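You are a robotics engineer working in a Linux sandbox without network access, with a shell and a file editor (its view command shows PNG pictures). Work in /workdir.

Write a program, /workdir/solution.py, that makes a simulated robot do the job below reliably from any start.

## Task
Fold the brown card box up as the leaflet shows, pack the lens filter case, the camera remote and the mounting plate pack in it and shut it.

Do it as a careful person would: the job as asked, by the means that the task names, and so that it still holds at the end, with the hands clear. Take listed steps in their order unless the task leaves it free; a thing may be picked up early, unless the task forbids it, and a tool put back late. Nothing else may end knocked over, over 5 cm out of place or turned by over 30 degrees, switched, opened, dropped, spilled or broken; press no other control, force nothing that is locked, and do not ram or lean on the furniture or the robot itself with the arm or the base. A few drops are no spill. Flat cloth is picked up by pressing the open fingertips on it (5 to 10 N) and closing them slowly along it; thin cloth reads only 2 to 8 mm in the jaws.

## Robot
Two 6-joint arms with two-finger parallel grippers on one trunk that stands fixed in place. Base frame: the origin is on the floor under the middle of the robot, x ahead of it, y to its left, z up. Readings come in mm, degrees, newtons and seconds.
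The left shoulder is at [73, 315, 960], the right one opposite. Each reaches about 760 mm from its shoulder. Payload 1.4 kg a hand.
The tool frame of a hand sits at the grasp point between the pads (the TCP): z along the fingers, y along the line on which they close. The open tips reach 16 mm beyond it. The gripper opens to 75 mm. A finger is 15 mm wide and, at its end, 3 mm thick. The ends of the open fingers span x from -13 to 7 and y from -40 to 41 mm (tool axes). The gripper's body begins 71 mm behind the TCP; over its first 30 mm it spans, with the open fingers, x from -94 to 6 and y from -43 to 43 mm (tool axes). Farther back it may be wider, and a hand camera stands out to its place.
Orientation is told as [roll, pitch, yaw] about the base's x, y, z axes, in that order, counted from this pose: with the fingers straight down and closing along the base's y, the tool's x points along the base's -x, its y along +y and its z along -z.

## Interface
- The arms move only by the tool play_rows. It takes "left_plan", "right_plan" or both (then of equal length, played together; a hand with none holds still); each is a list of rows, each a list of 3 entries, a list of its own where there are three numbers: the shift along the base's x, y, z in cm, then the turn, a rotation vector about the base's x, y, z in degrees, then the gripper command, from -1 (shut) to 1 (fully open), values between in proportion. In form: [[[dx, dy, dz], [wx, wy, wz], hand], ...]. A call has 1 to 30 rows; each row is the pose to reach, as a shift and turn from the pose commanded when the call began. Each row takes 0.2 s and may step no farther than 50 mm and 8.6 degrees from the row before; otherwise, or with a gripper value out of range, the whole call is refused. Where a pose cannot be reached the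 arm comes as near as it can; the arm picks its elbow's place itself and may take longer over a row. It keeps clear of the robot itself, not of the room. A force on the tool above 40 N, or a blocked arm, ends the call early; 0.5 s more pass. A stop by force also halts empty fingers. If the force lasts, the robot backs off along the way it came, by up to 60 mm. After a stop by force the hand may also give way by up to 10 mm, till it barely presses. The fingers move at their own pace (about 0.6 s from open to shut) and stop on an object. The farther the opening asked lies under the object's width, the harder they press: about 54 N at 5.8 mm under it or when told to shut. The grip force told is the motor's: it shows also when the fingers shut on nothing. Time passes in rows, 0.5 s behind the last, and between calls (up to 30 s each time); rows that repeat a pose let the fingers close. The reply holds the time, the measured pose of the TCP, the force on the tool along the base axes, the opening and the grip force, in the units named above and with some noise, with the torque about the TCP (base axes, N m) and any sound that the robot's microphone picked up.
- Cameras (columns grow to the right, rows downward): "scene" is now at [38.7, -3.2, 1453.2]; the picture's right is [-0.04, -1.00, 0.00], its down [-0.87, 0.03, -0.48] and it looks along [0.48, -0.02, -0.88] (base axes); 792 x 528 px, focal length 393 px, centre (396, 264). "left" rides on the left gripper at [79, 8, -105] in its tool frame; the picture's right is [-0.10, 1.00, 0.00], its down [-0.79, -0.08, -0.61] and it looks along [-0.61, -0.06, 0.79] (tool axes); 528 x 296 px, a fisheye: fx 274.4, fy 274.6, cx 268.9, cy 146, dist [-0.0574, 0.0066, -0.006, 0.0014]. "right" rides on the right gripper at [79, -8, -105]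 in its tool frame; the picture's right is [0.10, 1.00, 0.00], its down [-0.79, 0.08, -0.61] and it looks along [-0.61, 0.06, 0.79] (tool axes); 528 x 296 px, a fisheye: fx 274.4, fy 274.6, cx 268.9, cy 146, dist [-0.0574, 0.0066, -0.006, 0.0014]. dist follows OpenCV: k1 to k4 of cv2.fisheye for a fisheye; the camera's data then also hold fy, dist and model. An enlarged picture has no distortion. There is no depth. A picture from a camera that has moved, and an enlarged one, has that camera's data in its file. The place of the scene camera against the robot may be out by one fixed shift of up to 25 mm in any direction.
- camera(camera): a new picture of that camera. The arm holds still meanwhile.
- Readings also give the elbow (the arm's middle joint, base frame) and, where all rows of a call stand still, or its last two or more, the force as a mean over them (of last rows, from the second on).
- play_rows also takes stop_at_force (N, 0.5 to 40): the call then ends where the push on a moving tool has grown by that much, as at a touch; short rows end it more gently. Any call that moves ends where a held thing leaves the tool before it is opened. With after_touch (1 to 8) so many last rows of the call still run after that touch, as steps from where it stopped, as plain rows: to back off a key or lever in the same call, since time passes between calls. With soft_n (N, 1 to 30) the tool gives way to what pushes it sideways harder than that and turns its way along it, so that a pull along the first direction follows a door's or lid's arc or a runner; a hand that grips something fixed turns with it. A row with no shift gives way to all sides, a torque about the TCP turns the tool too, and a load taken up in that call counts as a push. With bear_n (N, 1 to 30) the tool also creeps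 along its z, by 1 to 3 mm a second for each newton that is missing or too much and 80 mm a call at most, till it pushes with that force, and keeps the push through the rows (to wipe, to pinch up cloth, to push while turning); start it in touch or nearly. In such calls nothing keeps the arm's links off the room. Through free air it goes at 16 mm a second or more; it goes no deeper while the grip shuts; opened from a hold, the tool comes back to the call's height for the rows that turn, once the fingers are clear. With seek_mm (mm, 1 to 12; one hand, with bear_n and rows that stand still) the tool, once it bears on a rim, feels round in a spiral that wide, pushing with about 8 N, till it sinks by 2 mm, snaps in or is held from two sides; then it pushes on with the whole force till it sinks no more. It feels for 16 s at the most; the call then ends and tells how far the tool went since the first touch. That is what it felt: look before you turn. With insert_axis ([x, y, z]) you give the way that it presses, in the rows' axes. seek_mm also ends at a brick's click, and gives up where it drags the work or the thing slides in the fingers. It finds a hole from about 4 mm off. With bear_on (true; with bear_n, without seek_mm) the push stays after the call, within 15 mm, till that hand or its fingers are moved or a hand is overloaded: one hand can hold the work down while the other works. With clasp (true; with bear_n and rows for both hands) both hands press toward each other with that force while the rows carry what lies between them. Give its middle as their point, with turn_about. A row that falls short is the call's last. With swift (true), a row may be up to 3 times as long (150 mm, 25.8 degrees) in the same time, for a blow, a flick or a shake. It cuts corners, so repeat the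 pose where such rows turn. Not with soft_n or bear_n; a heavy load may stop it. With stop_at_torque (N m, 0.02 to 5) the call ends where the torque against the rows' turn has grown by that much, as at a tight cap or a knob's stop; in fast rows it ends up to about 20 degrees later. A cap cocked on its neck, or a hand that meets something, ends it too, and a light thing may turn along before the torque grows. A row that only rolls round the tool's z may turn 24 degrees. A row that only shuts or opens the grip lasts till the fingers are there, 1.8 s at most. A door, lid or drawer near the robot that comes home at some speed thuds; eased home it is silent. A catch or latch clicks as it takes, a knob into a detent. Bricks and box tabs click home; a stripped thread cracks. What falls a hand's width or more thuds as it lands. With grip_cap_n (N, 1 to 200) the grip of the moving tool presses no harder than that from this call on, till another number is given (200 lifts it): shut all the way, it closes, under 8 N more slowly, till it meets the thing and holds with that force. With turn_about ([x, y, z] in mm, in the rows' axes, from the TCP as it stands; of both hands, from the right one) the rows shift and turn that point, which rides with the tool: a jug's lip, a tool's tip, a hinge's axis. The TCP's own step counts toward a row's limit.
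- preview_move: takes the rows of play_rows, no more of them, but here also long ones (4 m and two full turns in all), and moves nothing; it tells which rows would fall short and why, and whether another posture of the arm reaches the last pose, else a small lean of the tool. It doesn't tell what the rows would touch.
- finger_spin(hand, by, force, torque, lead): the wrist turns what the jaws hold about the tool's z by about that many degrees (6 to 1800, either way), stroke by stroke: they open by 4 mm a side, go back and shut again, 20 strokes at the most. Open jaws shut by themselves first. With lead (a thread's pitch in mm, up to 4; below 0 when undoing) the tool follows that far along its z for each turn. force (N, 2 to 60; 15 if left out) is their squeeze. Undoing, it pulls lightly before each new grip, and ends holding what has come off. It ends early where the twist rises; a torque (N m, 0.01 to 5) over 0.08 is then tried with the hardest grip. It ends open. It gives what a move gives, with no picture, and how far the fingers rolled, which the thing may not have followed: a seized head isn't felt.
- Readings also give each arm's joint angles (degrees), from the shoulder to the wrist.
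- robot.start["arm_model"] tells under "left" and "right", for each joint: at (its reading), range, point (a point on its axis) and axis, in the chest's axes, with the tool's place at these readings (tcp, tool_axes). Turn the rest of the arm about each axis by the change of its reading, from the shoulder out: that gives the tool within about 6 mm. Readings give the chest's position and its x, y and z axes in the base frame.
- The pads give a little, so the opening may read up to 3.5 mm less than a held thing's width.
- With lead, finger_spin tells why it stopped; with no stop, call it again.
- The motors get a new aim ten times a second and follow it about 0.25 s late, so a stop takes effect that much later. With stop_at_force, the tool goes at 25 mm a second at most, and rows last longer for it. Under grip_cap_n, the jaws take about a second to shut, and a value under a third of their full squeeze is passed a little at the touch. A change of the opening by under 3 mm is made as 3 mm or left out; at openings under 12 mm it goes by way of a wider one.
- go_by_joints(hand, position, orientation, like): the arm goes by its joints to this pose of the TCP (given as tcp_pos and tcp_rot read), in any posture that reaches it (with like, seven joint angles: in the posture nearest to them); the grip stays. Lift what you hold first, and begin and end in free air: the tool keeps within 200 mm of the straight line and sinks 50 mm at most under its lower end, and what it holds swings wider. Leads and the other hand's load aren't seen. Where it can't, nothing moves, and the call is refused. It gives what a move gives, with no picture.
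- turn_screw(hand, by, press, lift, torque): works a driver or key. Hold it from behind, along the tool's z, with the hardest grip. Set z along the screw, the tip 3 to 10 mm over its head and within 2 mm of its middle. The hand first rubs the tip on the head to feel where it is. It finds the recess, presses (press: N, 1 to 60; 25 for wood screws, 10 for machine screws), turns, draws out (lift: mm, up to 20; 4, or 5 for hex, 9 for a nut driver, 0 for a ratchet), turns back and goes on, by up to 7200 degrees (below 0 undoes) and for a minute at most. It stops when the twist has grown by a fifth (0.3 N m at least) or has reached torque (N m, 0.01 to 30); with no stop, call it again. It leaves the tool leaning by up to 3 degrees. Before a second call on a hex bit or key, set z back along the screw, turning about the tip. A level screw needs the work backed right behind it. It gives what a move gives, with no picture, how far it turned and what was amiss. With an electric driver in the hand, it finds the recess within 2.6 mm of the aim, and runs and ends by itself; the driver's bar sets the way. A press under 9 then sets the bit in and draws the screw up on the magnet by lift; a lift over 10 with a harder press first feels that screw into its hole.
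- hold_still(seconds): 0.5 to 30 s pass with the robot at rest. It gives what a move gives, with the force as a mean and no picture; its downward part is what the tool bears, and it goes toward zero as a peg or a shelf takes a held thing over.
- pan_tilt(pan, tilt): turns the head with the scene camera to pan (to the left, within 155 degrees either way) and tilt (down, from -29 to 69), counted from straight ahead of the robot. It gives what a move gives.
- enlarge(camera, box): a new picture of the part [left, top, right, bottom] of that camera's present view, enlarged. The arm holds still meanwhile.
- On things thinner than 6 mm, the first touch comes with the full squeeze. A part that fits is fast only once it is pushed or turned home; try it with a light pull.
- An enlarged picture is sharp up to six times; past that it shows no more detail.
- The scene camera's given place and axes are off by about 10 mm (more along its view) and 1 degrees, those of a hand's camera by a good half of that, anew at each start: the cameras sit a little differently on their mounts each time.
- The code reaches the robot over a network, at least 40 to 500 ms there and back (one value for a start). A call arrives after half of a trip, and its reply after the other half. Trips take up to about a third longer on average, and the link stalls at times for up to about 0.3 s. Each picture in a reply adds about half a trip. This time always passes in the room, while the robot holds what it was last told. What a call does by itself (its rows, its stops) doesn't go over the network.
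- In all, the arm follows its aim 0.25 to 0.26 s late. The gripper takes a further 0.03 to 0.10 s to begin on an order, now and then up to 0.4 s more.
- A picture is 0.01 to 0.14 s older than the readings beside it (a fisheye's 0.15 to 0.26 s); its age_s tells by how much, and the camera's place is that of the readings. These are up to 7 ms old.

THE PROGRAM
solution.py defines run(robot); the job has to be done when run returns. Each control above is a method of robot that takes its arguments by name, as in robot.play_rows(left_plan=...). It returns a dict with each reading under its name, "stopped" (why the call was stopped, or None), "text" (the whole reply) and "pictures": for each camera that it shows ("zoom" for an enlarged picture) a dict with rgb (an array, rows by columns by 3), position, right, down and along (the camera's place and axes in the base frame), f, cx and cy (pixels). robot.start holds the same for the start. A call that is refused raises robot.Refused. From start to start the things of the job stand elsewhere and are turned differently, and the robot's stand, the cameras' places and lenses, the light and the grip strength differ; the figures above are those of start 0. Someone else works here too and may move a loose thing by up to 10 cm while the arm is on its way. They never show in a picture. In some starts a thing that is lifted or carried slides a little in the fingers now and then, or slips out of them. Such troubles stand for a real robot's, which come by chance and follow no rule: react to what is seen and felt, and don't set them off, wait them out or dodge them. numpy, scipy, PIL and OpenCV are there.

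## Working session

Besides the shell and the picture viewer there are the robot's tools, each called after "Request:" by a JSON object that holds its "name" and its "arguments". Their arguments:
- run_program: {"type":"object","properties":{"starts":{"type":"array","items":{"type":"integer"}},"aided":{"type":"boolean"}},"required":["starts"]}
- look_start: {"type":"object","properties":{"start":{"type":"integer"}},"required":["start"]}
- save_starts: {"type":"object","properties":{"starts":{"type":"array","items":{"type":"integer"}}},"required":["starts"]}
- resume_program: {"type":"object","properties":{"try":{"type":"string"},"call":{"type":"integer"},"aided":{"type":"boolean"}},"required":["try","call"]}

Start 0 reads:
clock: 0.0
left_tcp_pos: [202.6, 516.9, 989.3]
left_tcp_rot: [0.8, 0.3, 0.1]
left_ft_force: [-0.3, -0.5, -0.4]
left_ft_torque: [0.02, 0.03, -0.02]
left_opening: 75.1
left_grasp_force: 0.0
left_joint angles: [-48.9, 2.6, 0.0, 99.9, 77.1, 90.8, -48.8]
left_elbow: [80.9, 323.9, 1224.0]
right_tcp_pos: [272.6, -10.4, 951.0]
right_tcp_rot: [0.2, 0.0, 0.2]
right_ft_force: [-0.6, -0.2, 0.0]
right_ft_torque: [-0.03, 0.03, 0.0]
right_opening: 75.1
right_grasp_force: 0.1
right_joint angles: [48.4, 25.7, 0.0, 79.6, 74.6, 89.9, 48.2]
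right_elbow: [149.1, -200.0, 1198.0]
chest position: [0.1, -0.1, 960.1]
chest axes: [[1.0, -0.0004, 0.0], [0.0004, 1.0, 0.0], [0.0, 0.0, 1.0]]
head pan, tilt: [-2.2, 61.1]
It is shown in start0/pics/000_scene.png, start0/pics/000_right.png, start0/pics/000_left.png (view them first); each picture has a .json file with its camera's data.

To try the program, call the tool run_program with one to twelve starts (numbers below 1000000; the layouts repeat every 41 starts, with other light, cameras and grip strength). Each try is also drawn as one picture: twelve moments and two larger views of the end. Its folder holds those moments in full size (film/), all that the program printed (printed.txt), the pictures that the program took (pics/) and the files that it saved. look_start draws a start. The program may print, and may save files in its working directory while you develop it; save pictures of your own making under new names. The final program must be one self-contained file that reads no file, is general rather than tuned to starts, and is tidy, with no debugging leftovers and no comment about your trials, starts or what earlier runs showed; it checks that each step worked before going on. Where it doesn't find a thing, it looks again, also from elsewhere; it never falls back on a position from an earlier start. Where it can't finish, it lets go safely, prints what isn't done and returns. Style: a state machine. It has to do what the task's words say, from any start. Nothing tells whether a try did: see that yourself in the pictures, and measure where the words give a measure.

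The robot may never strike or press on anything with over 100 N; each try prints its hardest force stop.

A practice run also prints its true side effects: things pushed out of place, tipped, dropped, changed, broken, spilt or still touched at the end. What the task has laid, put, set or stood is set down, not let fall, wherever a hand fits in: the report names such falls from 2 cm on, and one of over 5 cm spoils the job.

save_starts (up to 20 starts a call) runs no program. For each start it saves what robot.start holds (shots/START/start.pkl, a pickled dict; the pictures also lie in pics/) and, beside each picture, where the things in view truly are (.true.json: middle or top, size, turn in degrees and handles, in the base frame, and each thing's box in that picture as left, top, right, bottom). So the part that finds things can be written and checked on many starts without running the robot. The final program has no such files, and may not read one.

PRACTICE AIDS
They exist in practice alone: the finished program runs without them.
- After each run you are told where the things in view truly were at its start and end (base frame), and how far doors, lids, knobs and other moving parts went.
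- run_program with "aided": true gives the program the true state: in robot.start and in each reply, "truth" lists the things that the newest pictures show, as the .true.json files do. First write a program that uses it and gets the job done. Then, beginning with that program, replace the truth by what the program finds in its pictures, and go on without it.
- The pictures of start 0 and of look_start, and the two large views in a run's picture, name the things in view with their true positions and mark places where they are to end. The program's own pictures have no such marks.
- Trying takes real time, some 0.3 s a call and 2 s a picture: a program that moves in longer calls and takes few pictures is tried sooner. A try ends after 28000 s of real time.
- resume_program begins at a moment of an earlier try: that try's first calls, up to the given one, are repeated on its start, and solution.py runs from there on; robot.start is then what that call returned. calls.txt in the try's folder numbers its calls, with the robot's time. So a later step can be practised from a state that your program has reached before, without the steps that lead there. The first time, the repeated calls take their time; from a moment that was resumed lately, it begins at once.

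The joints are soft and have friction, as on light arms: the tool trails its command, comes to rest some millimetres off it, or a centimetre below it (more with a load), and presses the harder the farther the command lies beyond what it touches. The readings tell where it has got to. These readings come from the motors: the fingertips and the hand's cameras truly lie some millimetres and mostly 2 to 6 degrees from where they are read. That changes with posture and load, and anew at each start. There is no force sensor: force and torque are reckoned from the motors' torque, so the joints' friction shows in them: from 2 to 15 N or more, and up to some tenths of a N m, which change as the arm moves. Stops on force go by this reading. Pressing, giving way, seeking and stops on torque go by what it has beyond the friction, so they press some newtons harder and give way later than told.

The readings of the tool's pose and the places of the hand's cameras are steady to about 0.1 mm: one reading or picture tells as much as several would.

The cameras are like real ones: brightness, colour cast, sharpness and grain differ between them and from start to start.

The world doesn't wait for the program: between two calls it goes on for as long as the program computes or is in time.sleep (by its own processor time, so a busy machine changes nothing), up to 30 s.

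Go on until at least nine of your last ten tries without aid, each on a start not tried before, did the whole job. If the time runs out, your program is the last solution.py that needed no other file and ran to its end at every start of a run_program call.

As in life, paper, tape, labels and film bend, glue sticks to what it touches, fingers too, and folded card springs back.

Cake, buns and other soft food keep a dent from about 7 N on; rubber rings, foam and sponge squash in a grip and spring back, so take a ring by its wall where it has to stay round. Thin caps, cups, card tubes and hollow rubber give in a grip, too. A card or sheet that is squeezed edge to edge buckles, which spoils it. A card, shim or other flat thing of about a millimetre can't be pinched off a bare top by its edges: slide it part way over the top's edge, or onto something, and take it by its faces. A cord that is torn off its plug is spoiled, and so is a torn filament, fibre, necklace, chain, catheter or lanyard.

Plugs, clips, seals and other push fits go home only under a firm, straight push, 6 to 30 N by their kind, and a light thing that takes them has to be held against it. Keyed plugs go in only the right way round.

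```bash
cd /workdir; ls -laR . | head -50; cat start0/pics/*.json; nproc; free -g; python3 -V
```

```text
.:
total 16
drwxr-xr-x  4 agent agent 4096 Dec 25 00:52 .
drwxr-xr-x 22 root  root  4096 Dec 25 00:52 ..
drwxr-xr-x  2 agent agent 4096 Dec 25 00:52 pics
drwxr-xr-x  3 agent agent 4096 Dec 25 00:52 start0

./pics:
total 8
drwxr-xr-x 2 agent agent 4096 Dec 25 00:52 .
drwxr-xr-x 4 agent agent 4096 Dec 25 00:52 ..

./start0:
total 12
drwxr-xr-x 3 agent agent 4096 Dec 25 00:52 .
drwxr-xr-x 4 agent agent 4096 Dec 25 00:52 ..
drwxr-xr-x 2 agent agent 4096 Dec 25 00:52 pics

./start0/pics:
total 1080
drwxr-xr-x 2 agent agent   4096 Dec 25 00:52 .
drwxr-xr-x 3 agent agent   4096 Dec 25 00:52 ..
-rw-r--r-- 1 agent agent    273 Jan  1  1970 000_left.json
-rw-r--r-- 1 agent agent 234416 Jan  1  1970 000_left.png
-rw-r--r-- 1 agent agent    272 Jan  1  1970 000_right.json
-rw-r--r-- 1 agent agent 251767 Jan  1  1970 000_right.png
-rw-r--r-- 1 agent agent    195 Jan  1  1970 000_scene.json
-rw-r--r-- 1 agent agent 592702 Jan  1  1970 000_scene.png
{"position": [125.3, 523.4, 1094.2], "right": [0.0963, 0.9952, 0.0138], "down": [0.7907, -0.0849, 0.6062], "along": [0.6046, -0.0476, -0.7951], "f": 274.4, "cx": 268.9, "cy": 146.0, "fy": 274.6, "dist": [-0.0574, 0.0066, -0.006, 0.0014], "model": "fisheye", "age_s": 0.194}{"position": [192.7, -18.9, 1055.3], "right": [-0.1004, 0.9949, 0.0026], "down": [0.7868, 0.0777, 0.6124], "along": [0.6091, 0.0636, -0.7906], "f": 274.4, "cx": 268.9, "cy": 146.0, "fy": 274.6, "dist": [-0.0574, 0.0066, -0.006, 0.0014], "model": "fisheye", "age_s": 0.218}{"position": [38.7, -3.2, 1453.2], "right": [-0.0384, -0.9993, 0.0], "down": [-0.8746, 0.0336, -0.4837], "along": [0.4833, -0.0186, -0.8752], "f": 392.8, "cx": 396.0, "cy": 264.0, "age_s": 0.028}2
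               total        used        free      shared  buff/cache   available
Mem:               3           0           3           0           0           3
Swap:              0           0           0
Python 3.13.15
```

View /workdir/start0/pics/000_scene.png

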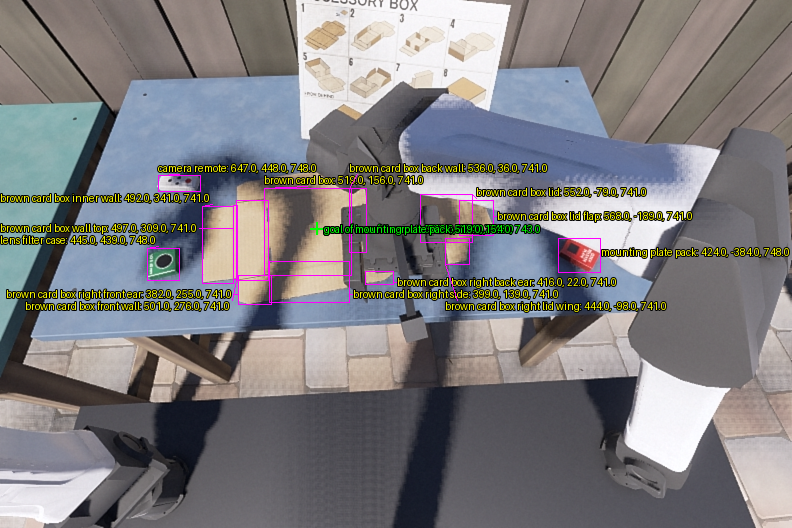

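View /workdir/start0/pics/000_right.png

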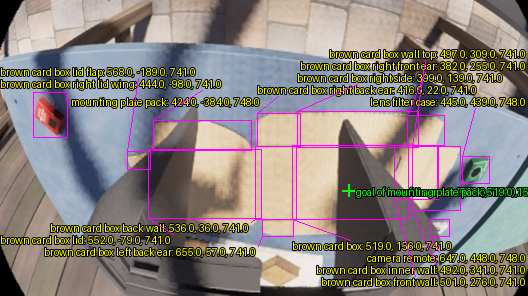

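View /workdir/start0/pics/000_left.png

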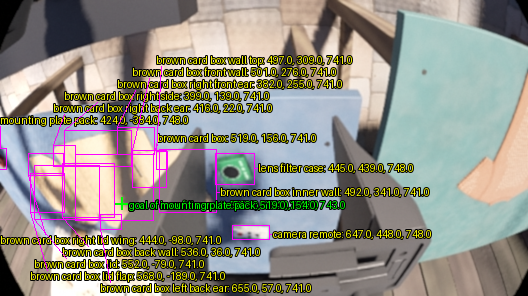

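Request:
{"name": "save_starts", "arguments": {"starts": [0,1,2,3,4,5,6,7,8,9,10,11,12,13,14,15,16,17,18,19]}}

```text
shots/0: start.pkl, pics/000_scene.true.json, pics/000_right.true.json, pics/000_left.true.json
shots/1: start.pkl, pics/000_scene.true.json, pics/000_right.true.json, pics/000_left.true.json
shots/2: start.pkl, pics/000_scene.true.json, pics/000_right.true.json, pics/000_left.true.json
shots/3: start.pkl, pics/000_scene.true.json, pics/000_right.true.json, pics/000_left.true.json
shots/4: start.pkl, pics/000_scene.true.json, pics/000_right.true.json, pics/000_left.true.json
shots/5: start.pkl, pics/000_scene.true.json, pics/000_right.true.json, pics/000_left.true.json
shots/6: start.pkl, pics/000_scene.true.json, pics/000_right.true.json, pics/000_left.true.json
shots/7: start.pkl, pics/000_scene.true.json, pics/000_right.true.json, pics/000_left.true.json
shots/8: start.pkl, pics/000_scene.true.json, pics/000_right.true.json, pics/000_left.true.json
shots/9: start.pkl, pics/000_scene.true.json, pics/000_right.true.json, pics/000_left.true.json
shots/10: start.pkl, pics/000_scene.true.json, pics/000_right.true.json, pics/000_left.true.json
shots/11: start.pkl, pics/000_scene.true.json, pics/000_right.true.json, pics/000_left.true.json
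shots/12: start.pkl, pics/000_scene.true.json, pics/000_right.true.json, pics/000_left.true.json
shots/13: start.pkl, pics/000_scene.true.json, pics/000_right.true.json, pics/000_left.true.json
shots/14: start.pkl, pics/000_scene.true.json, pics/000_right.true.json, pics/000_left.true.json
shots/15: start.pkl, pics/000_scene.true.json, pics/000_right.true.json, pics/000_left.true.json
shots/16: start.pkl, pics/000_scene.true.json, pics/000_right.true.json, pics/000_left.true.json
shots/17: start.pkl, pics/000_scene.true.json, pics/000_right.true.json, pics/000_left.true.json
shots/18: start.pkl, pics/000_scene.true.json, pics/000_right.true.json, pics/000_left.true.json
shots/19: start.pkl, pics/000_scene.true.json, pics/000_right.true.json, pics/000_left.true.json
```

Request:
{"name": "look_start", "arguments": {"start": 1}}

```text
clock: 0.0
left_tcp_pos: [188.1, 526.2, 989.0]
left_tcp_rot: [0.8, -0.1, 0.1]
left_ft_force: [-0.6, -0.3, 0.0]
left_ft_torque: [0.01, -0.04, -0.03]
left_opening: 75.0
left_grasp_force: 0.1
left_joint angles: [-52.5, 2.0, 0.0, 100.5, 76.8, 90.4, -52.4]
left_elbow: [78.1, 323.1, 1224.0]
right_tcp_pos: [270.4, -21.5, 977.3]
right_tcp_rot: [-0.3, 0.4, 0.2]
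right_ft_force: [-1.1, 0.5, 0.2]
right_ft_torque: [0.02, 0.03, 0.0]
right_opening: 75.0
right_grasp_force: 0.0
right_joint angles: [47.5, 24.1, 0.0, 76.0, 80.4, 89.9, 47.3]
right_elbow: [146.1, -206.1, 1201.1]
chest position: [-0.1, -0.1, 960.1]
chest axes: [[1.0, -0.0004, 0.0], [0.0004, 1.0, 0.0], [0.0, 0.0, 1.0]]
head pan, tilt: [11.3, 57.5]
pictures: runs/002_start1/pics/000_scene.png, runs/002_start1/pics/000_right.png, runs/002_start1/pics/000_left.png
```

```bash
cd /workdir; cat shots/0/pics/000_scene.true.json; echo; python3 -c "
import pickle
d=pickle.load(open('shots/0/start.pkl','rb'))
for k,v in d.items():
    if k=='pictures':
        for c,p in v.items(): print(c,{a:(b if a!='rgb' else b.shape) for a,b in p.items()})
    else: print(k,':',v)
"; pip list 2>/dev/null; which gcc g++ cc
```

```text
{"time_s": 0.0, "things": [{"name": "brown card box", "centre": [519.0, 156.0, 741.0], "size": [183.0, 183.0, 3.0], "yaw": -172.0, "tilt": 0, "foot_top_z": [740.0, 743.0], "box": [264, 188, 351, 275]}, {"name": "lens filter case", "centre": [445.0, 439.0, 748.0], "size": [54.0, 54.0, 16.0], "yaw": -167.0, "tilt": 0, "foot_top_z": [740.0, 756.0], "box": [147, 248, 179, 280]}, {"name": "brown card box inside", "top": [519.0, 154.0, 743.0], "size": [156.0, 146.0], "yaw": -172.0}, {"name": "camera remote", "centre": [647.0, 448.0, 748.0], "size": [34.0, 82.0, 16.0], "yaw": 176.0, "tilt": 0, "foot_top_z": [740.0, 756.0], "box": [158, 175, 200, 191]}, {"name": "mounting plate pack", "centre": [424.0, -384.0, 748.0], "size": [44.0, 66.0, 16.0], "yaw": 142.0, "tilt": 0, "foot_top_z": [740.0, 756.0], "box": [558, 238, 600, 272]}, {"name": "brown card box right back ear", "centre": [416.0, 22.0, 741.0], "handles": [[423.0, 1.0, 741.0]], "moves": "turns", "axis": [-0.99, -0.14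, 0.0], "pivot": [411.0, 51.0, 741.0], "now": 0.0, "shut_open": [90.0, 0.0], "box": [365, 271, 393, 284]}, {"name": "brown card box right side", "centre": [399.0, 139.0, 741.0], "moves": "turns", "axis": [-0.14, 0.99, 0.0], "pivot": [428.0, 143.0, 741.0], "now": -0.0, "shut_open": [90.0, 0.0], "box": [269, 261, 349, 302]}, {"name": "brown card box right lid wing", "centre": [444.0, -98.0, 741.0], "handles": [[426.0, -115.0, 741.0]], "moves": "turns", "axis": [-0.14, 0.99, 0.0], "pivot": [466.0, -91.0, 741.0], "now": 0.0, "shut_open": [90.0, 0.0], "box": [445, 238, 469, 264]}, {"name": "brown card box back wall", "centre": [536.0, 36.0, 741.0], "moves": "turns", "axis": [-0.99, -0.14, 0.0], "pivot": [532.0, 65.0, 741.0], "now": -0.0, "shut_open": [90.0, 0.0], "box": [349, 188, 366, 252]}, {"name": "brown card box right front ear", "centre": [382.0, 255.0, 741.0], "handles": [[383.0, 278.0, 741.0]], "moves": "turns", "axis": [0.99, 0.14, 0.0], "pivot": [386.0, 226.0, 741.0], "now": -0.0, "shut_open": [90.0, 0.0], "box": [238, 275, 271, 304]}, {"name": "brown card box lid", "centre": [552.0, -79.0, 741.0], "moves": "turns", "axis": [-0.99, -0.14, 0.0], "pivot": [540.0, 7.0, 741.0], "now": 0.0, "shut_open": [90.0, 0.0], "box": [420, 194, 472, 242]}, {"name": "brown card box lid flap", "centre": [568.0, -189.0, 741.0], "handles": [[571.0, -207.0, 741.0]], "moves": "turns", "axis": [-0.99, -0.14, 0.0], "pivot": [565.0, -164.0, 741.0], "now": 0.0, "shut_open": [90.0, 0.0], "box": [459, 200, 493, 235]}, {"name": "brown card box inner wall", "centre": [492.0, 341.0, 741.0], "handles": [[489.0, 362.0, 741.0]], "moves": "turns", "axis": [0.99, 0.14, 0.0], "pivot": [496.0, 312.0, 741.0], "now": -0.0, "shut_open": [90.0, 0.0], "box": [202, 206, 233, 283]}, {"name": "brown card box front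 wall", "centre": [501.0, 276.0, 741.0], "moves": "turns", "axis": [0.99, 0.14, 0.0], "pivot": [506.0, 247.0, 741.0], "now": -0.0, "shut_open": [90.0, 0.0], "box": [236, 200, 268, 280]}, {"name": "brown card box wall top", "centre": [497.0, 309.0, 741.0], "moves": "turns", "axis": [0.99, 0.14, 0.0], "pivot": [497.0, 305.0, 741.0], "now": -0.0, "shut_open": [90.0, 0.0], "box": [233, 205, 237, 279]}, {"name": "brown card box left back ear", "centre": [655.0, 57.0, 741.0], "handles": [[647.0, 33.0, 741.0]], "moves": "turns", "axis": [-0.99, -0.14, 0.0], "pivot": [652.0, 86.0, 741.0], "now": 0.0, "shut_open": [90.0, 0.0]}]}
stopped : None
text : clock: 0.0
left_tcp_pos: [202.6, 516.9, 989.3]
left_tcp_rot: [0.8, 0.3, 0.1]
left_ft_force: [-0.3, -0.5, -0.4]
left_ft_torque: [0.02, 0.03, -0.02]
left_opening: 75.1
left_grasp_force: 0.0
left_joint angles: [-48.9, 2.6, 0.0, 99.9, 77.1, 90.8, -48.8]
left_elbow: [80.9, 323.9, 1224.0]
right_tcp_pos: [272.6, -10.4, 951.0]
right_tcp_rot: [0.2, 0.0, 0.2]
right_ft_force: [-0.6, -0.2, 0.0]
right_ft_torque: [-0.03, 0.03, 0.0]
right_opening: 75.1
right_grasp_force: 0.1
right_joint angles: [48.4, 25.7, 0.0, 79.6, 74.6, 89.9, 48.2]
right_elbow: [149.1, -200.0, 1198.0]
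chest position: [0.1, -0.1, 960.1]
chest axes: [[1.0, -0.0004, 0.0], [0.0004, 1.0, 0.0], [0.0, 0.0, 1.0]]
head pan, tilt: [-2.2, 61.1]
clock : 0.0
left_tcp_pos : [202.6, 516.9, 989.3]
left_tcp_rot : [0.8, 0.3, 0.1]
left_ft_force : [-0.3, -0.5, -0.4]
left_ft_torque : [0.02, 0.03, -0.02]
left_opening : 75.1
left_grasp_force : 0.0
left_joint angles : [-48.9, 2.6, 0.0, 99.9, 77.1, 90.8, -48.8]
left_elbow : [80.9, 323.9, 1224.0]
right_tcp_pos : [272.6, -10.4, 951.0]
right_tcp_rot : [0.2, 0.0, 0.2]
right_ft_force : [-0.6, -0.2, 0.0]
right_ft_torque : [-0.03, 0.03, 0.0]
right_opening : 75.1
right_grasp_force : 0.1
right_joint angles : [48.4, 25.7, 0.0, 79.6, 74.6, 89.9, 48.2]
right_elbow : [149.1, -200.0, 1198.0]
chest position : [0.1, -0.1, 960.1]
chest axes : [[1.0, -0.0004, 0.0], [0.0004, 1.0, 0.0], [0.0, 0.0, 1.0]]
head pan, tilt : [-2.2, 61.1]
scene {'position': array([  38.7,   -3.2, 1453.2]), 'right': array([-0.0384, -0.9993,  0.    ]), 'down': array([-0.8746,  0.0336, -0.4837]), 'along': array([ 0.4833, -0.0186, -0.8752]), 'f': 392.8, 'cx': 396.0, 'cy': 264.0, 'age_s': 0.028, 'rgb': (528, 792, 3)}
right {'position': array([ 192.7,  -18.9, 1055.3]), 'right': array([-0.1004,  0.9949,  0.0026]), 'down': array([0.7868, 0.0777, 0.6124]), 'along': array([ 0.6091,  0.0636, -0.7906]), 'f': 274.4, 'cx': 268.9, 'cy': 146.0, 'fy': 274.6, 'dist': array([-0.0574,  0.0066, -0.006 ,  0.0014]), 'model': 'fisheye', 'age_s': 0.218, 'rgb': (296, 528, 3)}
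left {'position': array([ 125.3,  523.4, 1094.2]), 'right': array([0.0963, 0.9952, 0.0138]), 'down': array([ 0.7907, -0.0849,  0.6062]), 'along': array([ 0.6046, -0.0476, -0.7951]), 'f': 274.4, 'cx': 268.9, 'cy': 146.0, 'fy': 274.6, 'dist': array([-0.0574,  0.0066, -0.006 ,  0.0014]), 'model': 'fisheye', 'age_s': 0.194, 'rgb': (296, 528, 3)}
arm_model : {'left': {'at': [-48.86, 2.64, 0.0, 99.85, 77.1, 90.82, -48.78], 'range': [[-148.0, 173.0], [-88.0, 118.0], [0.0, 0.0], [2.0, 175.0], [-88.0, 88.0], [2.0, 178.0], [-118.0, 118.0]], 'point': [[60.0, 300.0, -40.9], [73.2, 315.0, 0.0], [73.2, 315.0, 0.0], [81.2, 324.2, 263.7], [247.1, 514.1, 269.3], [273.4, 544.3, 195.6], [247.2, 515.1, 160.0]], 'axis': [[0.0, 0.0, -1.0], [-0.7531, 0.6579, 0.0], [0.0, 0.0, 0.0], [-0.7531, 0.6579, 0.0], [-0.7531, 0.6579, 0.0], [0.6579, 0.7531, 0.0071], [0.0061, -0.0148, 0.9999]], 'slides': [False, False, False, False, False, False, False], 'tcp': [202.4, 516.9, 29.3], 'tool_axes': [[-1.0, -0.0015, 0.006], [-0.0015, 0.9999, 0.0148], [-0.0061, 0.0148, -0.9999]]}, 'right': {'at': [48.43, 25.67, 0.0, 79.57, 74.63, 89.85, 48.23], 'range': [[-148.0, 173.0], [-88.0, 118.0], [0.0, 0.0], [2.0, 175.0], [-88.0, 88.0], [2.0, 178.0], [-118.0, 118.0]], 'point': [[60.0, -300.0, -40.9], [73.3, -285.0, 0.0], [73.3, -285.0, 0.0], [149.1, -199.5, 237.9], [316.5, -10.8, 231.4], [342.8, 18.8, 157.5], [316.6, -10.6, 122.1]], 'axis': [[0.0, 0.0, 1.0], [-0.7481, 0.6635, 0.0], [0.0, 0.0, 0.0], [-0.7481, 0.6635, 0.0], [-0.7481, 0.6635, 0.0], [-0.6635, -0.7481, -0.0021], [-0.0005, 0.0033, -1.0]], 'slides': [False, False, False, False, False, False, False], 'tcp': [272.5, -10.3, -8.9], 'tool_axes': [[-1.0, -0.0036, 0.0005], [-0.0036, 1.0, 0.0033], [-0.0005, 0.0033, -1.0]]}}which: no gcc in (/usr/local/sbin:/usr/local/bin:/usr/sbin:/usr/bin:/sbin:/bin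)
which: no g++ in (/usr/local/sbin:/usr/local/bin:/usr/sbin:/usr/bin:/sbin:/bin)
which: no cc in (/usr/local/sbin:/usr/local/bin:/usr/sbin:/usr/bin:/sbin:/bin)
```

View /workdir/runs/002_start1/pics/000_scene.png

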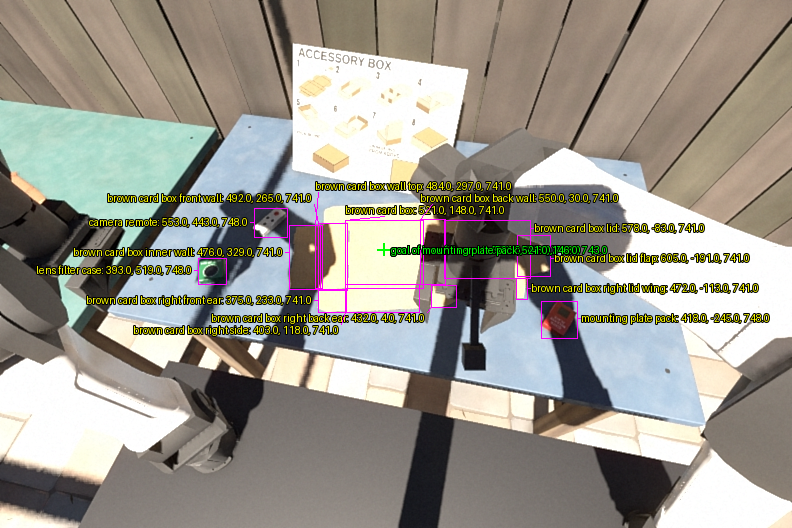

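Request:
{"name": "save_starts", "arguments": {"starts": [20,21,22,23,24,25,26,27,28,29,30,31,32,33,34,35,36,37,38,39]}}

```text
shots/20: start.pkl, pics/000_scene.true.json, pics/000_right.true.json, pics/000_left.true.json
shots/21: start.pkl, pics/000_scene.true.json, pics/000_right.true.json, pics/000_left.true.json
shots/22: start.pkl, pics/000_scene.true.json, pics/000_right.true.json, pics/000_left.true.json
shots/23: start.pkl, pics/000_scene.true.json, pics/000_right.true.json, pics/000_left.true.json
shots/24: start.pkl, pics/000_scene.true.json, pics/000_right.true.json, pics/000_left.true.json
shots/25: start.pkl, pics/000_scene.true.json, pics/000_right.true.json, pics/000_left.true.json
shots/26: start.pkl, pics/000_scene.true.json, pics/000_right.true.json, pics/000_left.true.json
shots/27: start.pkl, pics/000_scene.true.json, pics/000_right.true.json, pics/000_left.true.json
shots/28: start.pkl, pics/000_scene.true.json, pics/000_right.true.json, pics/000_left.true.json
shots/29: start.pkl, pics/000_scene.true.json, pics/000_right.true.json, pics/000_left.true.json
shots/30: start.pkl, pics/000_scene.true.json, pics/000_right.true.json, pics/000_left.true.json
shots/31: start.pkl, pics/000_scene.true.json, pics/000_right.true.json, pics/000_left.true.json
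shots/32: start.pkl, pics/000_scene.true.json, pics/000_right.true.json, pics/000_left.true.json
shots/33: start.pkl, pics/000_scene.true.json, pics/000_right.true.json, pics/000_left.true.json
shots/34: start.pkl, pics/000_scene.true.json, pics/000_right.true.json, pics/000_left.true.json
shots/35: start.pkl, pics/000_scene.true.json, pics/000_right.true.json, pics/000_left.true.json
shots/36: start.pkl, pics/000_scene.true.json, pics/000_right.true.json, pics/000_left.true.json
shots/37: start.pkl, pics/000_scene.true.json, pics/000_right.true.json, pics/000_left.true.json
shots/38: start.pkl, pics/000_scene.true.json, pics/000_right.true.json, pics/000_left.true.json
shots/39: start.pkl, pics/000_scene.true.json, pics/000_right.true.json, pics/000_left.true.json
```

```bash
cd /workdir; mkdir -p tools view; cat > tools/summ.py <<'E'
import json,pickle,numpy as np,cv2
ims=[]
for s in range(40):
    T={}
    for c in ['scene','left','right']:
        for t in json.load(open(f'shots/{s}/pics/000_{c}.true.json'))['things']: T.setdefault(t['name'],t)
    d=pickle.load(open(f'shots/{s}/start.pkl','rb'))
    f=lambda n:(f"{T[n]['centre']} {T[n]['size']} {T[n]['yaw']}" if n in T else '-')
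    print(s,f('brown card box'),'|',f('lens filter case'),'|',f('camera remote'),'|',f('mounting plate pack'),[n for n in T if 'brown' not in n and n not in('lens filter case','camera remote','mounting plate pack')], d['chest position'], T.get('brown card box inside',{}).get('size'))
    im=d['pictures']['scene']['rgb'][:,:,::-1].copy()
    im=cv2.resize(im,(396,264),interpolation=cv2.INTER_AREA);cv2.putText(im,str(s),(5,20),0,0.7,(0,0,255),2)
    ims.append(im)
for k in range(2):
    cv2.imwrite(f'view/mont{k}.png',np.vstack([np.hstack(ims[k*20+r*4:k*20+r*4+4]) for r in range(5)]))
E
python3 tools/summ.py; python3 -c "
import cv2,scipy,numpy,PIL;print(cv2.__version__,scipy.__version__,numpy.__version__)"; python3 -c "import matplotlib" ; python3 -c "import mujoco"
```

```text
0 [519.0, 156.0, 741.0] [183.0, 183.0, 3.0] -172.0 | [445.0, 439.0, 748.0] [54.0, 54.0, 16.0] -167.0 | [647.0, 448.0, 748.0] [34.0, 82.0, 16.0] 176.0 | [424.0, -384.0, 748.0] [44.0, 66.0, 16.0] 142.0 [] [0.1, -0.1, 960.1] [156.0, 146.0]
1 [521.0, 148.0, 741.0] [183.0, 183.0, 3.0] -166.0 | [393.0, 519.0, 748.0] [54.0, 54.0, 16.0] 114.0 | [553.0, 443.0, 748.0] [34.0, 82.0, 16.0] -114.0 | [418.0, -245.0, 748.0] [44.0, 66.0, 16.0] 61.0 [] [-0.1, -0.1, 960.1] [156.0, 146.0]
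2 [503.0, 108.0, 741.0] [183.0, 183.0, 3.0] 173.0 | [374.0, 358.0, 748.0] [54.0, 54.0, 16.0] -55.0 | [306.0, 439.0, 748.0] [34.0, 82.0, 16.0] -92.0 | [347.0, -415.0, 748.0] [44.0, 66.0, 16.0] 140.0 [] [-0.1, 0.1, 960.0] [156.0, 146.0]
3 [505.0, -41.0, 741.0] [183.0, 183.0, 3.0] 163.0 | [337.0, 188.0, 748.0] [54.0, 54.0, 16.0] 79.0 | [696.0, 305.0, 748.0] [34.0, 82.0, 16.0] -19.0 | [542.0, -445.0, 748.0] [44.0, 66.0, 16.0] 100.0 [] [-0.1, -0.0, 960.0] [156.0, 146.0]
4 [389.0, 118.0, 741.0] [183.0, 183.0, 3.0] 175.0 | [432.0, 462.0, 748.0] [54.0, 54.0, 16.0] -75.0 | [267.0, 435.0, 748.0] [34.0, 82.0, 16.0] 30.0 | [581.0, -362.0, 748.0] [44.0, 66.0, 16.0] -85.0 [] [0.1, 0.0, 960.0] [156.0, 146.0]
5 [410.0, 126.0, 741.0] [183.0, 183.0, 3.0] 149.0 | [436.0, 457.0, 748.0] [54.0, 54.0, 16.0] -75.0 | [343.0, 431.0, 748.0] [34.0, 82.0, 16.0] -5.0 | [397.0, -493.0, 748.0] [44.0, 66.0, 16.0] 132.0 [] [-0.1, 0.1, 960.0] [156.0, 146.0]
6 [336.0, 125.0, 741.0] [183.0, 183.0, 3.0] 177.0 | [558.0, 462.0, 748.0] [54.0, 54.0, 16.0] -160.0 | [575.0, 281.0, 748.0] [34.0, 82.0, 16.0] -9.0 | [239.0, -440.0, 748.0] [44.0, 66.0, 16.0] 27.0 [] [0.1, -0.2, 960.0] [156.0, 146.0]
7 [405.0, 128.0, 741.0] [183.0, 183.0, 3.0] 156.0 | [425.0, 418.0, 748.0] [54.0, 54.0, 16.0] -16.0 | [299.0, 397.0, 748.0] [34.0, 82.0, 16.0] -170.0 | [583.0, -344.0, 748.0] [44.0, 66.0, 16.0] -149.0 [] [-0.1, -0.0, 960.1] [156.0, 146.0]
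8 [361.0, -64.0, 741.0] [183.0, 183.0, 3.0] 15.0 | [334.0, 415.0, 748.0] [54.0, 54.0, 16.0] -42.0 | [454.0, 312.0, 748.0] [34.0, 82.0, 16.0] 98.0 | [373.0, -547.0, 748.0] [44.0, 66.0, 16.0] -151.0 [] [-0.0, -0.1, 959.9] [156.0, 146.0]
9 [420.0, 140.0, 741.0] [183.0, 183.0, 3.0] 172.0 | [357.0, 429.0, 748.0] [54.0, 54.0, 16.0] 1.0 | [556.0, 402.0, 748.0] [34.0, 82.0, 16.0] 23.0 | [458.0, -294.0, 748.0] [44.0, 66.0, 16.0] 159.0 [] [0.1, 0.1, 960.0] [156.0, 146.0]
10 [500.0, 165.0, 741.0] [183.0, 183.0, 3.0] 149.0 | [383.0, 430.0, 748.0] [54.0, 54.0, 16.0] 66.0 | [727.0, 372.0, 748.0] [34.0, 82.0, 16.0] -159.0 | [471.0, -377.0, 748.0] [44.0, 66.0, 16.0] -74.0 [] [0.1, -0.2, 960.1] [156.0, 146.0]
11 [480.0, 114.0, 741.0] [183.0, 183.0, 3.0] -179.0 | [456.0, 398.0, 748.0] [54.0, 54.0, 16.0] 48.0 | [704.0, 283.0, 748.0] [34.0, 82.0, 16.0] 36.0 | [435.0, -397.0, 748.0] [44.0, 66.0, 16.0] -1.0 [] [0.0, 0.1, 960.1] [156.0, 146.0]
12 [434.0, 69.0, 741.0] [183.0, 183.0, 3.0] -168.0 | [501.0, 413.0, 748.0] [54.0, 54.0, 16.0] -25.0 | [324.0, 364.0, 748.0] [34.0, 82.0, 16.0] -174.0 | [344.0, -522.0, 748.0] [44.0, 66.0, 16.0] 126.0 [] [-0.1, 0.1, 959.9] [156.0, 146.0]
13 [382.0, 173.0, 741.0] [183.0, 183.0, 3.0] 178.0 | [218.0, 406.0, 748.0] [54.0, 54.0, 16.0] -92.0 | [297.0, 495.0, 748.0] [34.0, 82.0, 16.0] -2.0 | [384.0, -406.0, 748.0] [44.0, 66.0, 16.0] 107.0 [] [0.0, -0.1, 960.0] [156.0, 146.0]
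14 [355.0, 134.0, 741.0] [183.0, 183.0, 3.0] -170.0 | [676.0, 185.0, 748.0] [54.0, 54.0, 16.0] 150.0 | [378.0, 469.0, 748.0] [34.0, 82.0, 16.0] -31.0 | [622.0, -454.0, 748.0] [44.0, 66.0, 16.0] -9.0 [] [-0.1, 0.0, 960.1] [156.0, 146.0]
15 [357.0, 23.0, 741.0] [183.0, 183.0, 3.0] -165.0 | [436.0, 271.0, 748.0] [54.0, 54.0, 16.0] 69.0 | [612.0, 343.0, 748.0] [34.0, 82.0, 16.0] 163.0 | [316.0, -389.0, 748.0] [44.0, 66.0, 16.0] -71.0 [] [-0.2, -0.1, 960.0] [156.0, 146.0]
16 [405.0, 115.0, 741.0] [183.0, 183.0, 3.0] -180.0 | [372.0, 472.0, 748.0] [54.0, 54.0, 16.0] -149.0 | [606.0, 312.0, 748.0] [34.0, 82.0, 16.0] 58.0 | [352.0, -335.0, 748.0] [44.0, 66.0, 16.0] 123.0 [] [-0.1, -0.1, 960.1] [156.0, 146.0]
17 [449.0, -8.0, 741.0] [183.0, 183.0, 3.0] 163.0 | [376.0, 298.0, 748.0] [54.0, 54.0, 16.0] 138.0 | [462.0, 287.0, 748.0] [34.0, 82.0, 16.0] 22.0 | [471.0, -529.0, 748.0] [44.0, 66.0, 16.0] 85.0 [] [-0.1, -0.0, 960.0] [156.0, 146.0]
18 [487.0, 263.0, 741.0] [183.0, 183.0, 3.0] 147.0 | [418.0, 542.0, 748.0] [54.0, 54.0, 16.0] 72.0 | [732.0, 446.0, 748.0] [34.0, 82.0, 16.0] -5.0 | [562.0, -412.0, 748.0] [44.0, 66.0, 16.0] -55.0 [] [0.1, 0.2, 960.2] [156.0, 146.0]
19 [342.0, 105.0, 741.0] [183.0, 183.0, 3.0] 162.0 | [288.0, 404.0, 748.0] [54.0, 54.0, 16.0] 125.0 | [473.0, 435.0, 748.0] [34.0, 82.0, 16.0] 129.0 | [377.0, -308.0, 748.0] [44.0, 66.0, 16.0] -119.0 [] [0.0, -0.0, 960.2] [156.0, 146.0]
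20 [403.0, 108.0, 741.0] [183.0, 183.0, 3.0] 171.0 | [425.0, 408.0, 748.0] [54.0, 54.0, 16.0] 11.0 | [581.0, 340.0, 748.0] [34.0, 82.0, 16.0] 125.0 | [485.0, -477.0, 748.0] [44.0, 66.0, 16.0] -54.0 [] [-0.1, -0.1, 960.2] [156.0, 146.0]
21 [463.0, 163.0, 741.0] [183.0, 183.0, 3.0] 172.0 | [521.0, 452.0, 748.0] [54.0, 54.0, 16.0] 44.0 | [387.0, 540.0, 748.0] [34.0, 82.0, 16.0] -56.0 | [563.0, -345.0, 748.0] [44.0, 66.0, 16.0] 167.0 [] [-0.1, -0.0, 960.0] [156.0, 146.0]
22 [472.0, 70.0, 741.0] [183.0, 183.0, 3.0] -173.0 | [618.0, 372.0, 748.0] [54.0, 54.0, 16.0] 60.0 | [661.0, 276.0, 748.0] [34.0, 82.0, 16.0] -17.0 | [418.0, -402.0, 748.0] [44.0, 66.0, 16.0] -171.0 [] [0.1, 0.0, 960.0] [156.0, 146.0]
23 [440.0, 11.0, 741.0] [183.0, 183.0, 3.0] 177.0 | [490.0, 355.0, 748.0] [54.0, 54.0, 16.0] -106.0 | [646.0, 381.0, 748.0] [34.0, 82.0, 16.0] 22.0 | [405.0, -450.0, 748.0] [44.0, 66.0, 16.0] 142.0 [] [-0.1, 0.2, 960.0] [156.0, 146.0]
24 [399.0, 17.0, 741.0] [183.0, 183.0, 3.0] -170.0 | [528.0, 400.0, 748.0] [54.0, 54.0, 16.0] 23.0 | [360.0, 359.0, 748.0] [34.0, 82.0, 16.0] -141.0 | [495.0, -473.0, 748.0] [44.0, 66.0, 16.0] 7.0 [] [0.0, 0.0, 960.1] [156.0, 146.0]
25 [484.0, 116.0, 741.0] [183.0, 183.0, 3.0] 179.0 | [505.0, 465.0, 748.0] [54.0, 54.0, 16.0] 26.0 | [716.0, 332.0, 748.0] [34.0, 82.0, 16.0] -109.0 | [392.0, -340.0, 748.0] [44.0, 66.0, 16.0] -55.0 [] [0.1, -0.1, 960.0] [156.0, 146.0]
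26 [365.0, 184.0, 741.0] [183.0, 183.0, 3.0] -164.0 | [243.0, 448.0, 748.0] [54.0, 54.0, 16.0] -118.0 | [365.0, 482.0, 748.0] [34.0, 82.0, 16.0] -29.0 | [226.0, -187.0, 748.0] [44.0, 66.0, 16.0] 41.0 [] [0.0, 0.0, 959.8] [156.0, 146.0]
27 [377.0, 47.0, 741.0] [183.0, 183.0, 3.0] 169.0 | [515.0, 429.0, 748.0] [54.0, 54.0, 16.0] -109.0 | [286.0, 415.0, 748.0] [34.0, 82.0, 16.0] 89.0 | [282.0, -368.0, 748.0] [44.0, 66.0, 16.0] 92.0 [] [-0.0, -0.1, 960.0] [156.0, 146.0]
28 [390.0, 158.0, 741.0] [183.0, 183.0, 3.0] 166.0 | [423.0, 426.0, 748.0] [54.0, 54.0, 16.0] -108.0 | [536.0, 550.0, 748.0] [34.0, 82.0, 16.0] -92.0 | [437.0, -303.0, 748.0] [44.0, 66.0, 16.0] 173.0 [] [-0.1, 0.1, 959.8] [156.0, 146.0]
29 [397.0, 16.0, 741.0] [183.0, 183.0, 3.0] 170.0 | [532.0, 293.0, 748.0] [54.0, 54.0, 16.0] 153.0 | [518.0, 419.0, 748.0] [34.0, 82.0, 16.0] 106.0 | [343.0, -444.0, 748.0] [44.0, 66.0, 16.0] -90.0 [] [0.1, 0.0, 960.0] [156.0, 146.0]
30 [421.0, 76.0, 741.0] [183.0, 183.0, 3.0] 167.0 | [622.0, 358.0, 748.0] [54.0, 54.0, 16.0] -97.0 | [381.0, 396.0, 748.0] [34.0, 82.0, 16.0] 38.0 | [331.0, -448.0, 748.0] [44.0, 66.0, 16.0] -130.0 [] [0.1, 0.0, 960.0] [156.0, 146.0]
31 [404.0, 88.0, 741.0] [183.0, 183.0, 3.0] 146.0 | [288.0, 339.0, 748.0] [54.0, 54.0, 16.0] -163.0 | [429.0, 398.0, 748.0] [34.0, 82.0, 16.0] -43.0 | [329.0, -362.0, 748.0] [44.0, 66.0, 16.0] 12.0 [] [-0.0, 0.1, 960.0] [156.0, 146.0]
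32 [508.0, -26.0, 741.0] [183.0, 183.0, 3.0] 167.0 | [457.0, 309.0, 748.0] [54.0, 54.0, 16.0] -16.0 | [567.0, 280.0, 748.0] [34.0, 82.0, 16.0] 141.0 | [611.0, -524.0, 748.0] [44.0, 66.0, 16.0] 71.0 [] [-0.0, -0.1, 959.9] [156.0, 146.0]
33 [468.0, 83.0, 741.0] [183.0, 183.0, 3.0] 170.0 | [601.0, 336.0, 748.0] [54.0, 54.0, 16.0] 28.0 | [481.0, 444.0, 748.0] [34.0, 82.0, 16.0] -89.0 | [413.0, -353.0, 748.0] [44.0, 66.0, 16.0] -65.0 [] [0.0, -0.2, 960.1] [156.0, 146.0]
34 [487.0, 70.0, 741.0] [183.0, 183.0, 3.0] -177.0 | [400.0, 374.0, 748.0] [54.0, 54.0, 16.0] 108.0 | [643.0, 366.0, 748.0] [34.0, 82.0, 16.0] 40.0 | [618.0, -443.0, 748.0] [44.0, 66.0, 16.0] -96.0 [] [-0.0, 0.2, 960.0] [156.0, 146.0]
35 [478.0, 124.0, 741.0] [183.0, 183.0, 3.0] 170.0 | [492.0, 486.0, 748.0] [54.0, 54.0, 16.0] -160.0 | [352.0, 357.0, 748.0] [34.0, 82.0, 16.0] -19.0 | [428.0, -438.0, 748.0] [44.0, 66.0, 16.0] 157.0 [] [0.2, 0.1, 960.0] [156.0, 146.0]
36 [486.0, 35.0, 741.0] [183.0, 183.0, 3.0] -176.0 | [496.0, 339.0, 748.0] [54.0, 54.0, 16.0] 142.0 | [614.0, 335.0, 748.0] [34.0, 82.0, 16.0] 13.0 | [561.0, -392.0, 748.0] [44.0, 66.0, 16.0] 38.0 [] [0.1, -0.0, 960.1] [156.0, 146.0]
37 [441.0, 19.0, 741.0] [183.0, 183.0, 3.0] 167.0 | [331.0, 250.0, 748.0] [54.0, 54.0, 16.0] 68.0 | [413.0, 402.0, 748.0] [34.0, 82.0, 16.0] -153.0 | [634.0, -414.0, 748.0] [44.0, 66.0, 16.0] 86.0 [] [0.2, -0.1, 960.0] [156.0, 146.0]
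38 [532.0, 36.0, 741.0] [183.0, 183.0, 3.0] -173.0 | [445.0, 319.0, 748.0] [54.0, 54.0, 16.0] 93.0 | [541.0, 370.0, 748.0] [34.0, 82.0, 16.0] 108.0 | [547.0, -438.0, 748.0] [44.0, 66.0, 16.0] 13.0 [] [0.1, 0.1, 960.0] [156.0, 146.0]
39 [366.0, 176.0, 741.0] [183.0, 183.0, 3.0] 169.0 | [281.0, 405.0, 748.0] [54.0, 54.0, 16.0] -87.0 | [272.0, 501.0, 748.0] [34.0, 82.0, 16.0] -38.0 | [384.0, -281.0, 748.0] [44.0, 66.0, 16.0] 13.0 [] [-0.0, -0.2, 960.0] [156.0, 146.0]
4.12.0 1.16.1 2.3.5Traceback (most recent call last):
  File "<string>", line 1, in <module>
    import matplotlib
ModuleNotFoundError: No module named 'matplotlib'
```

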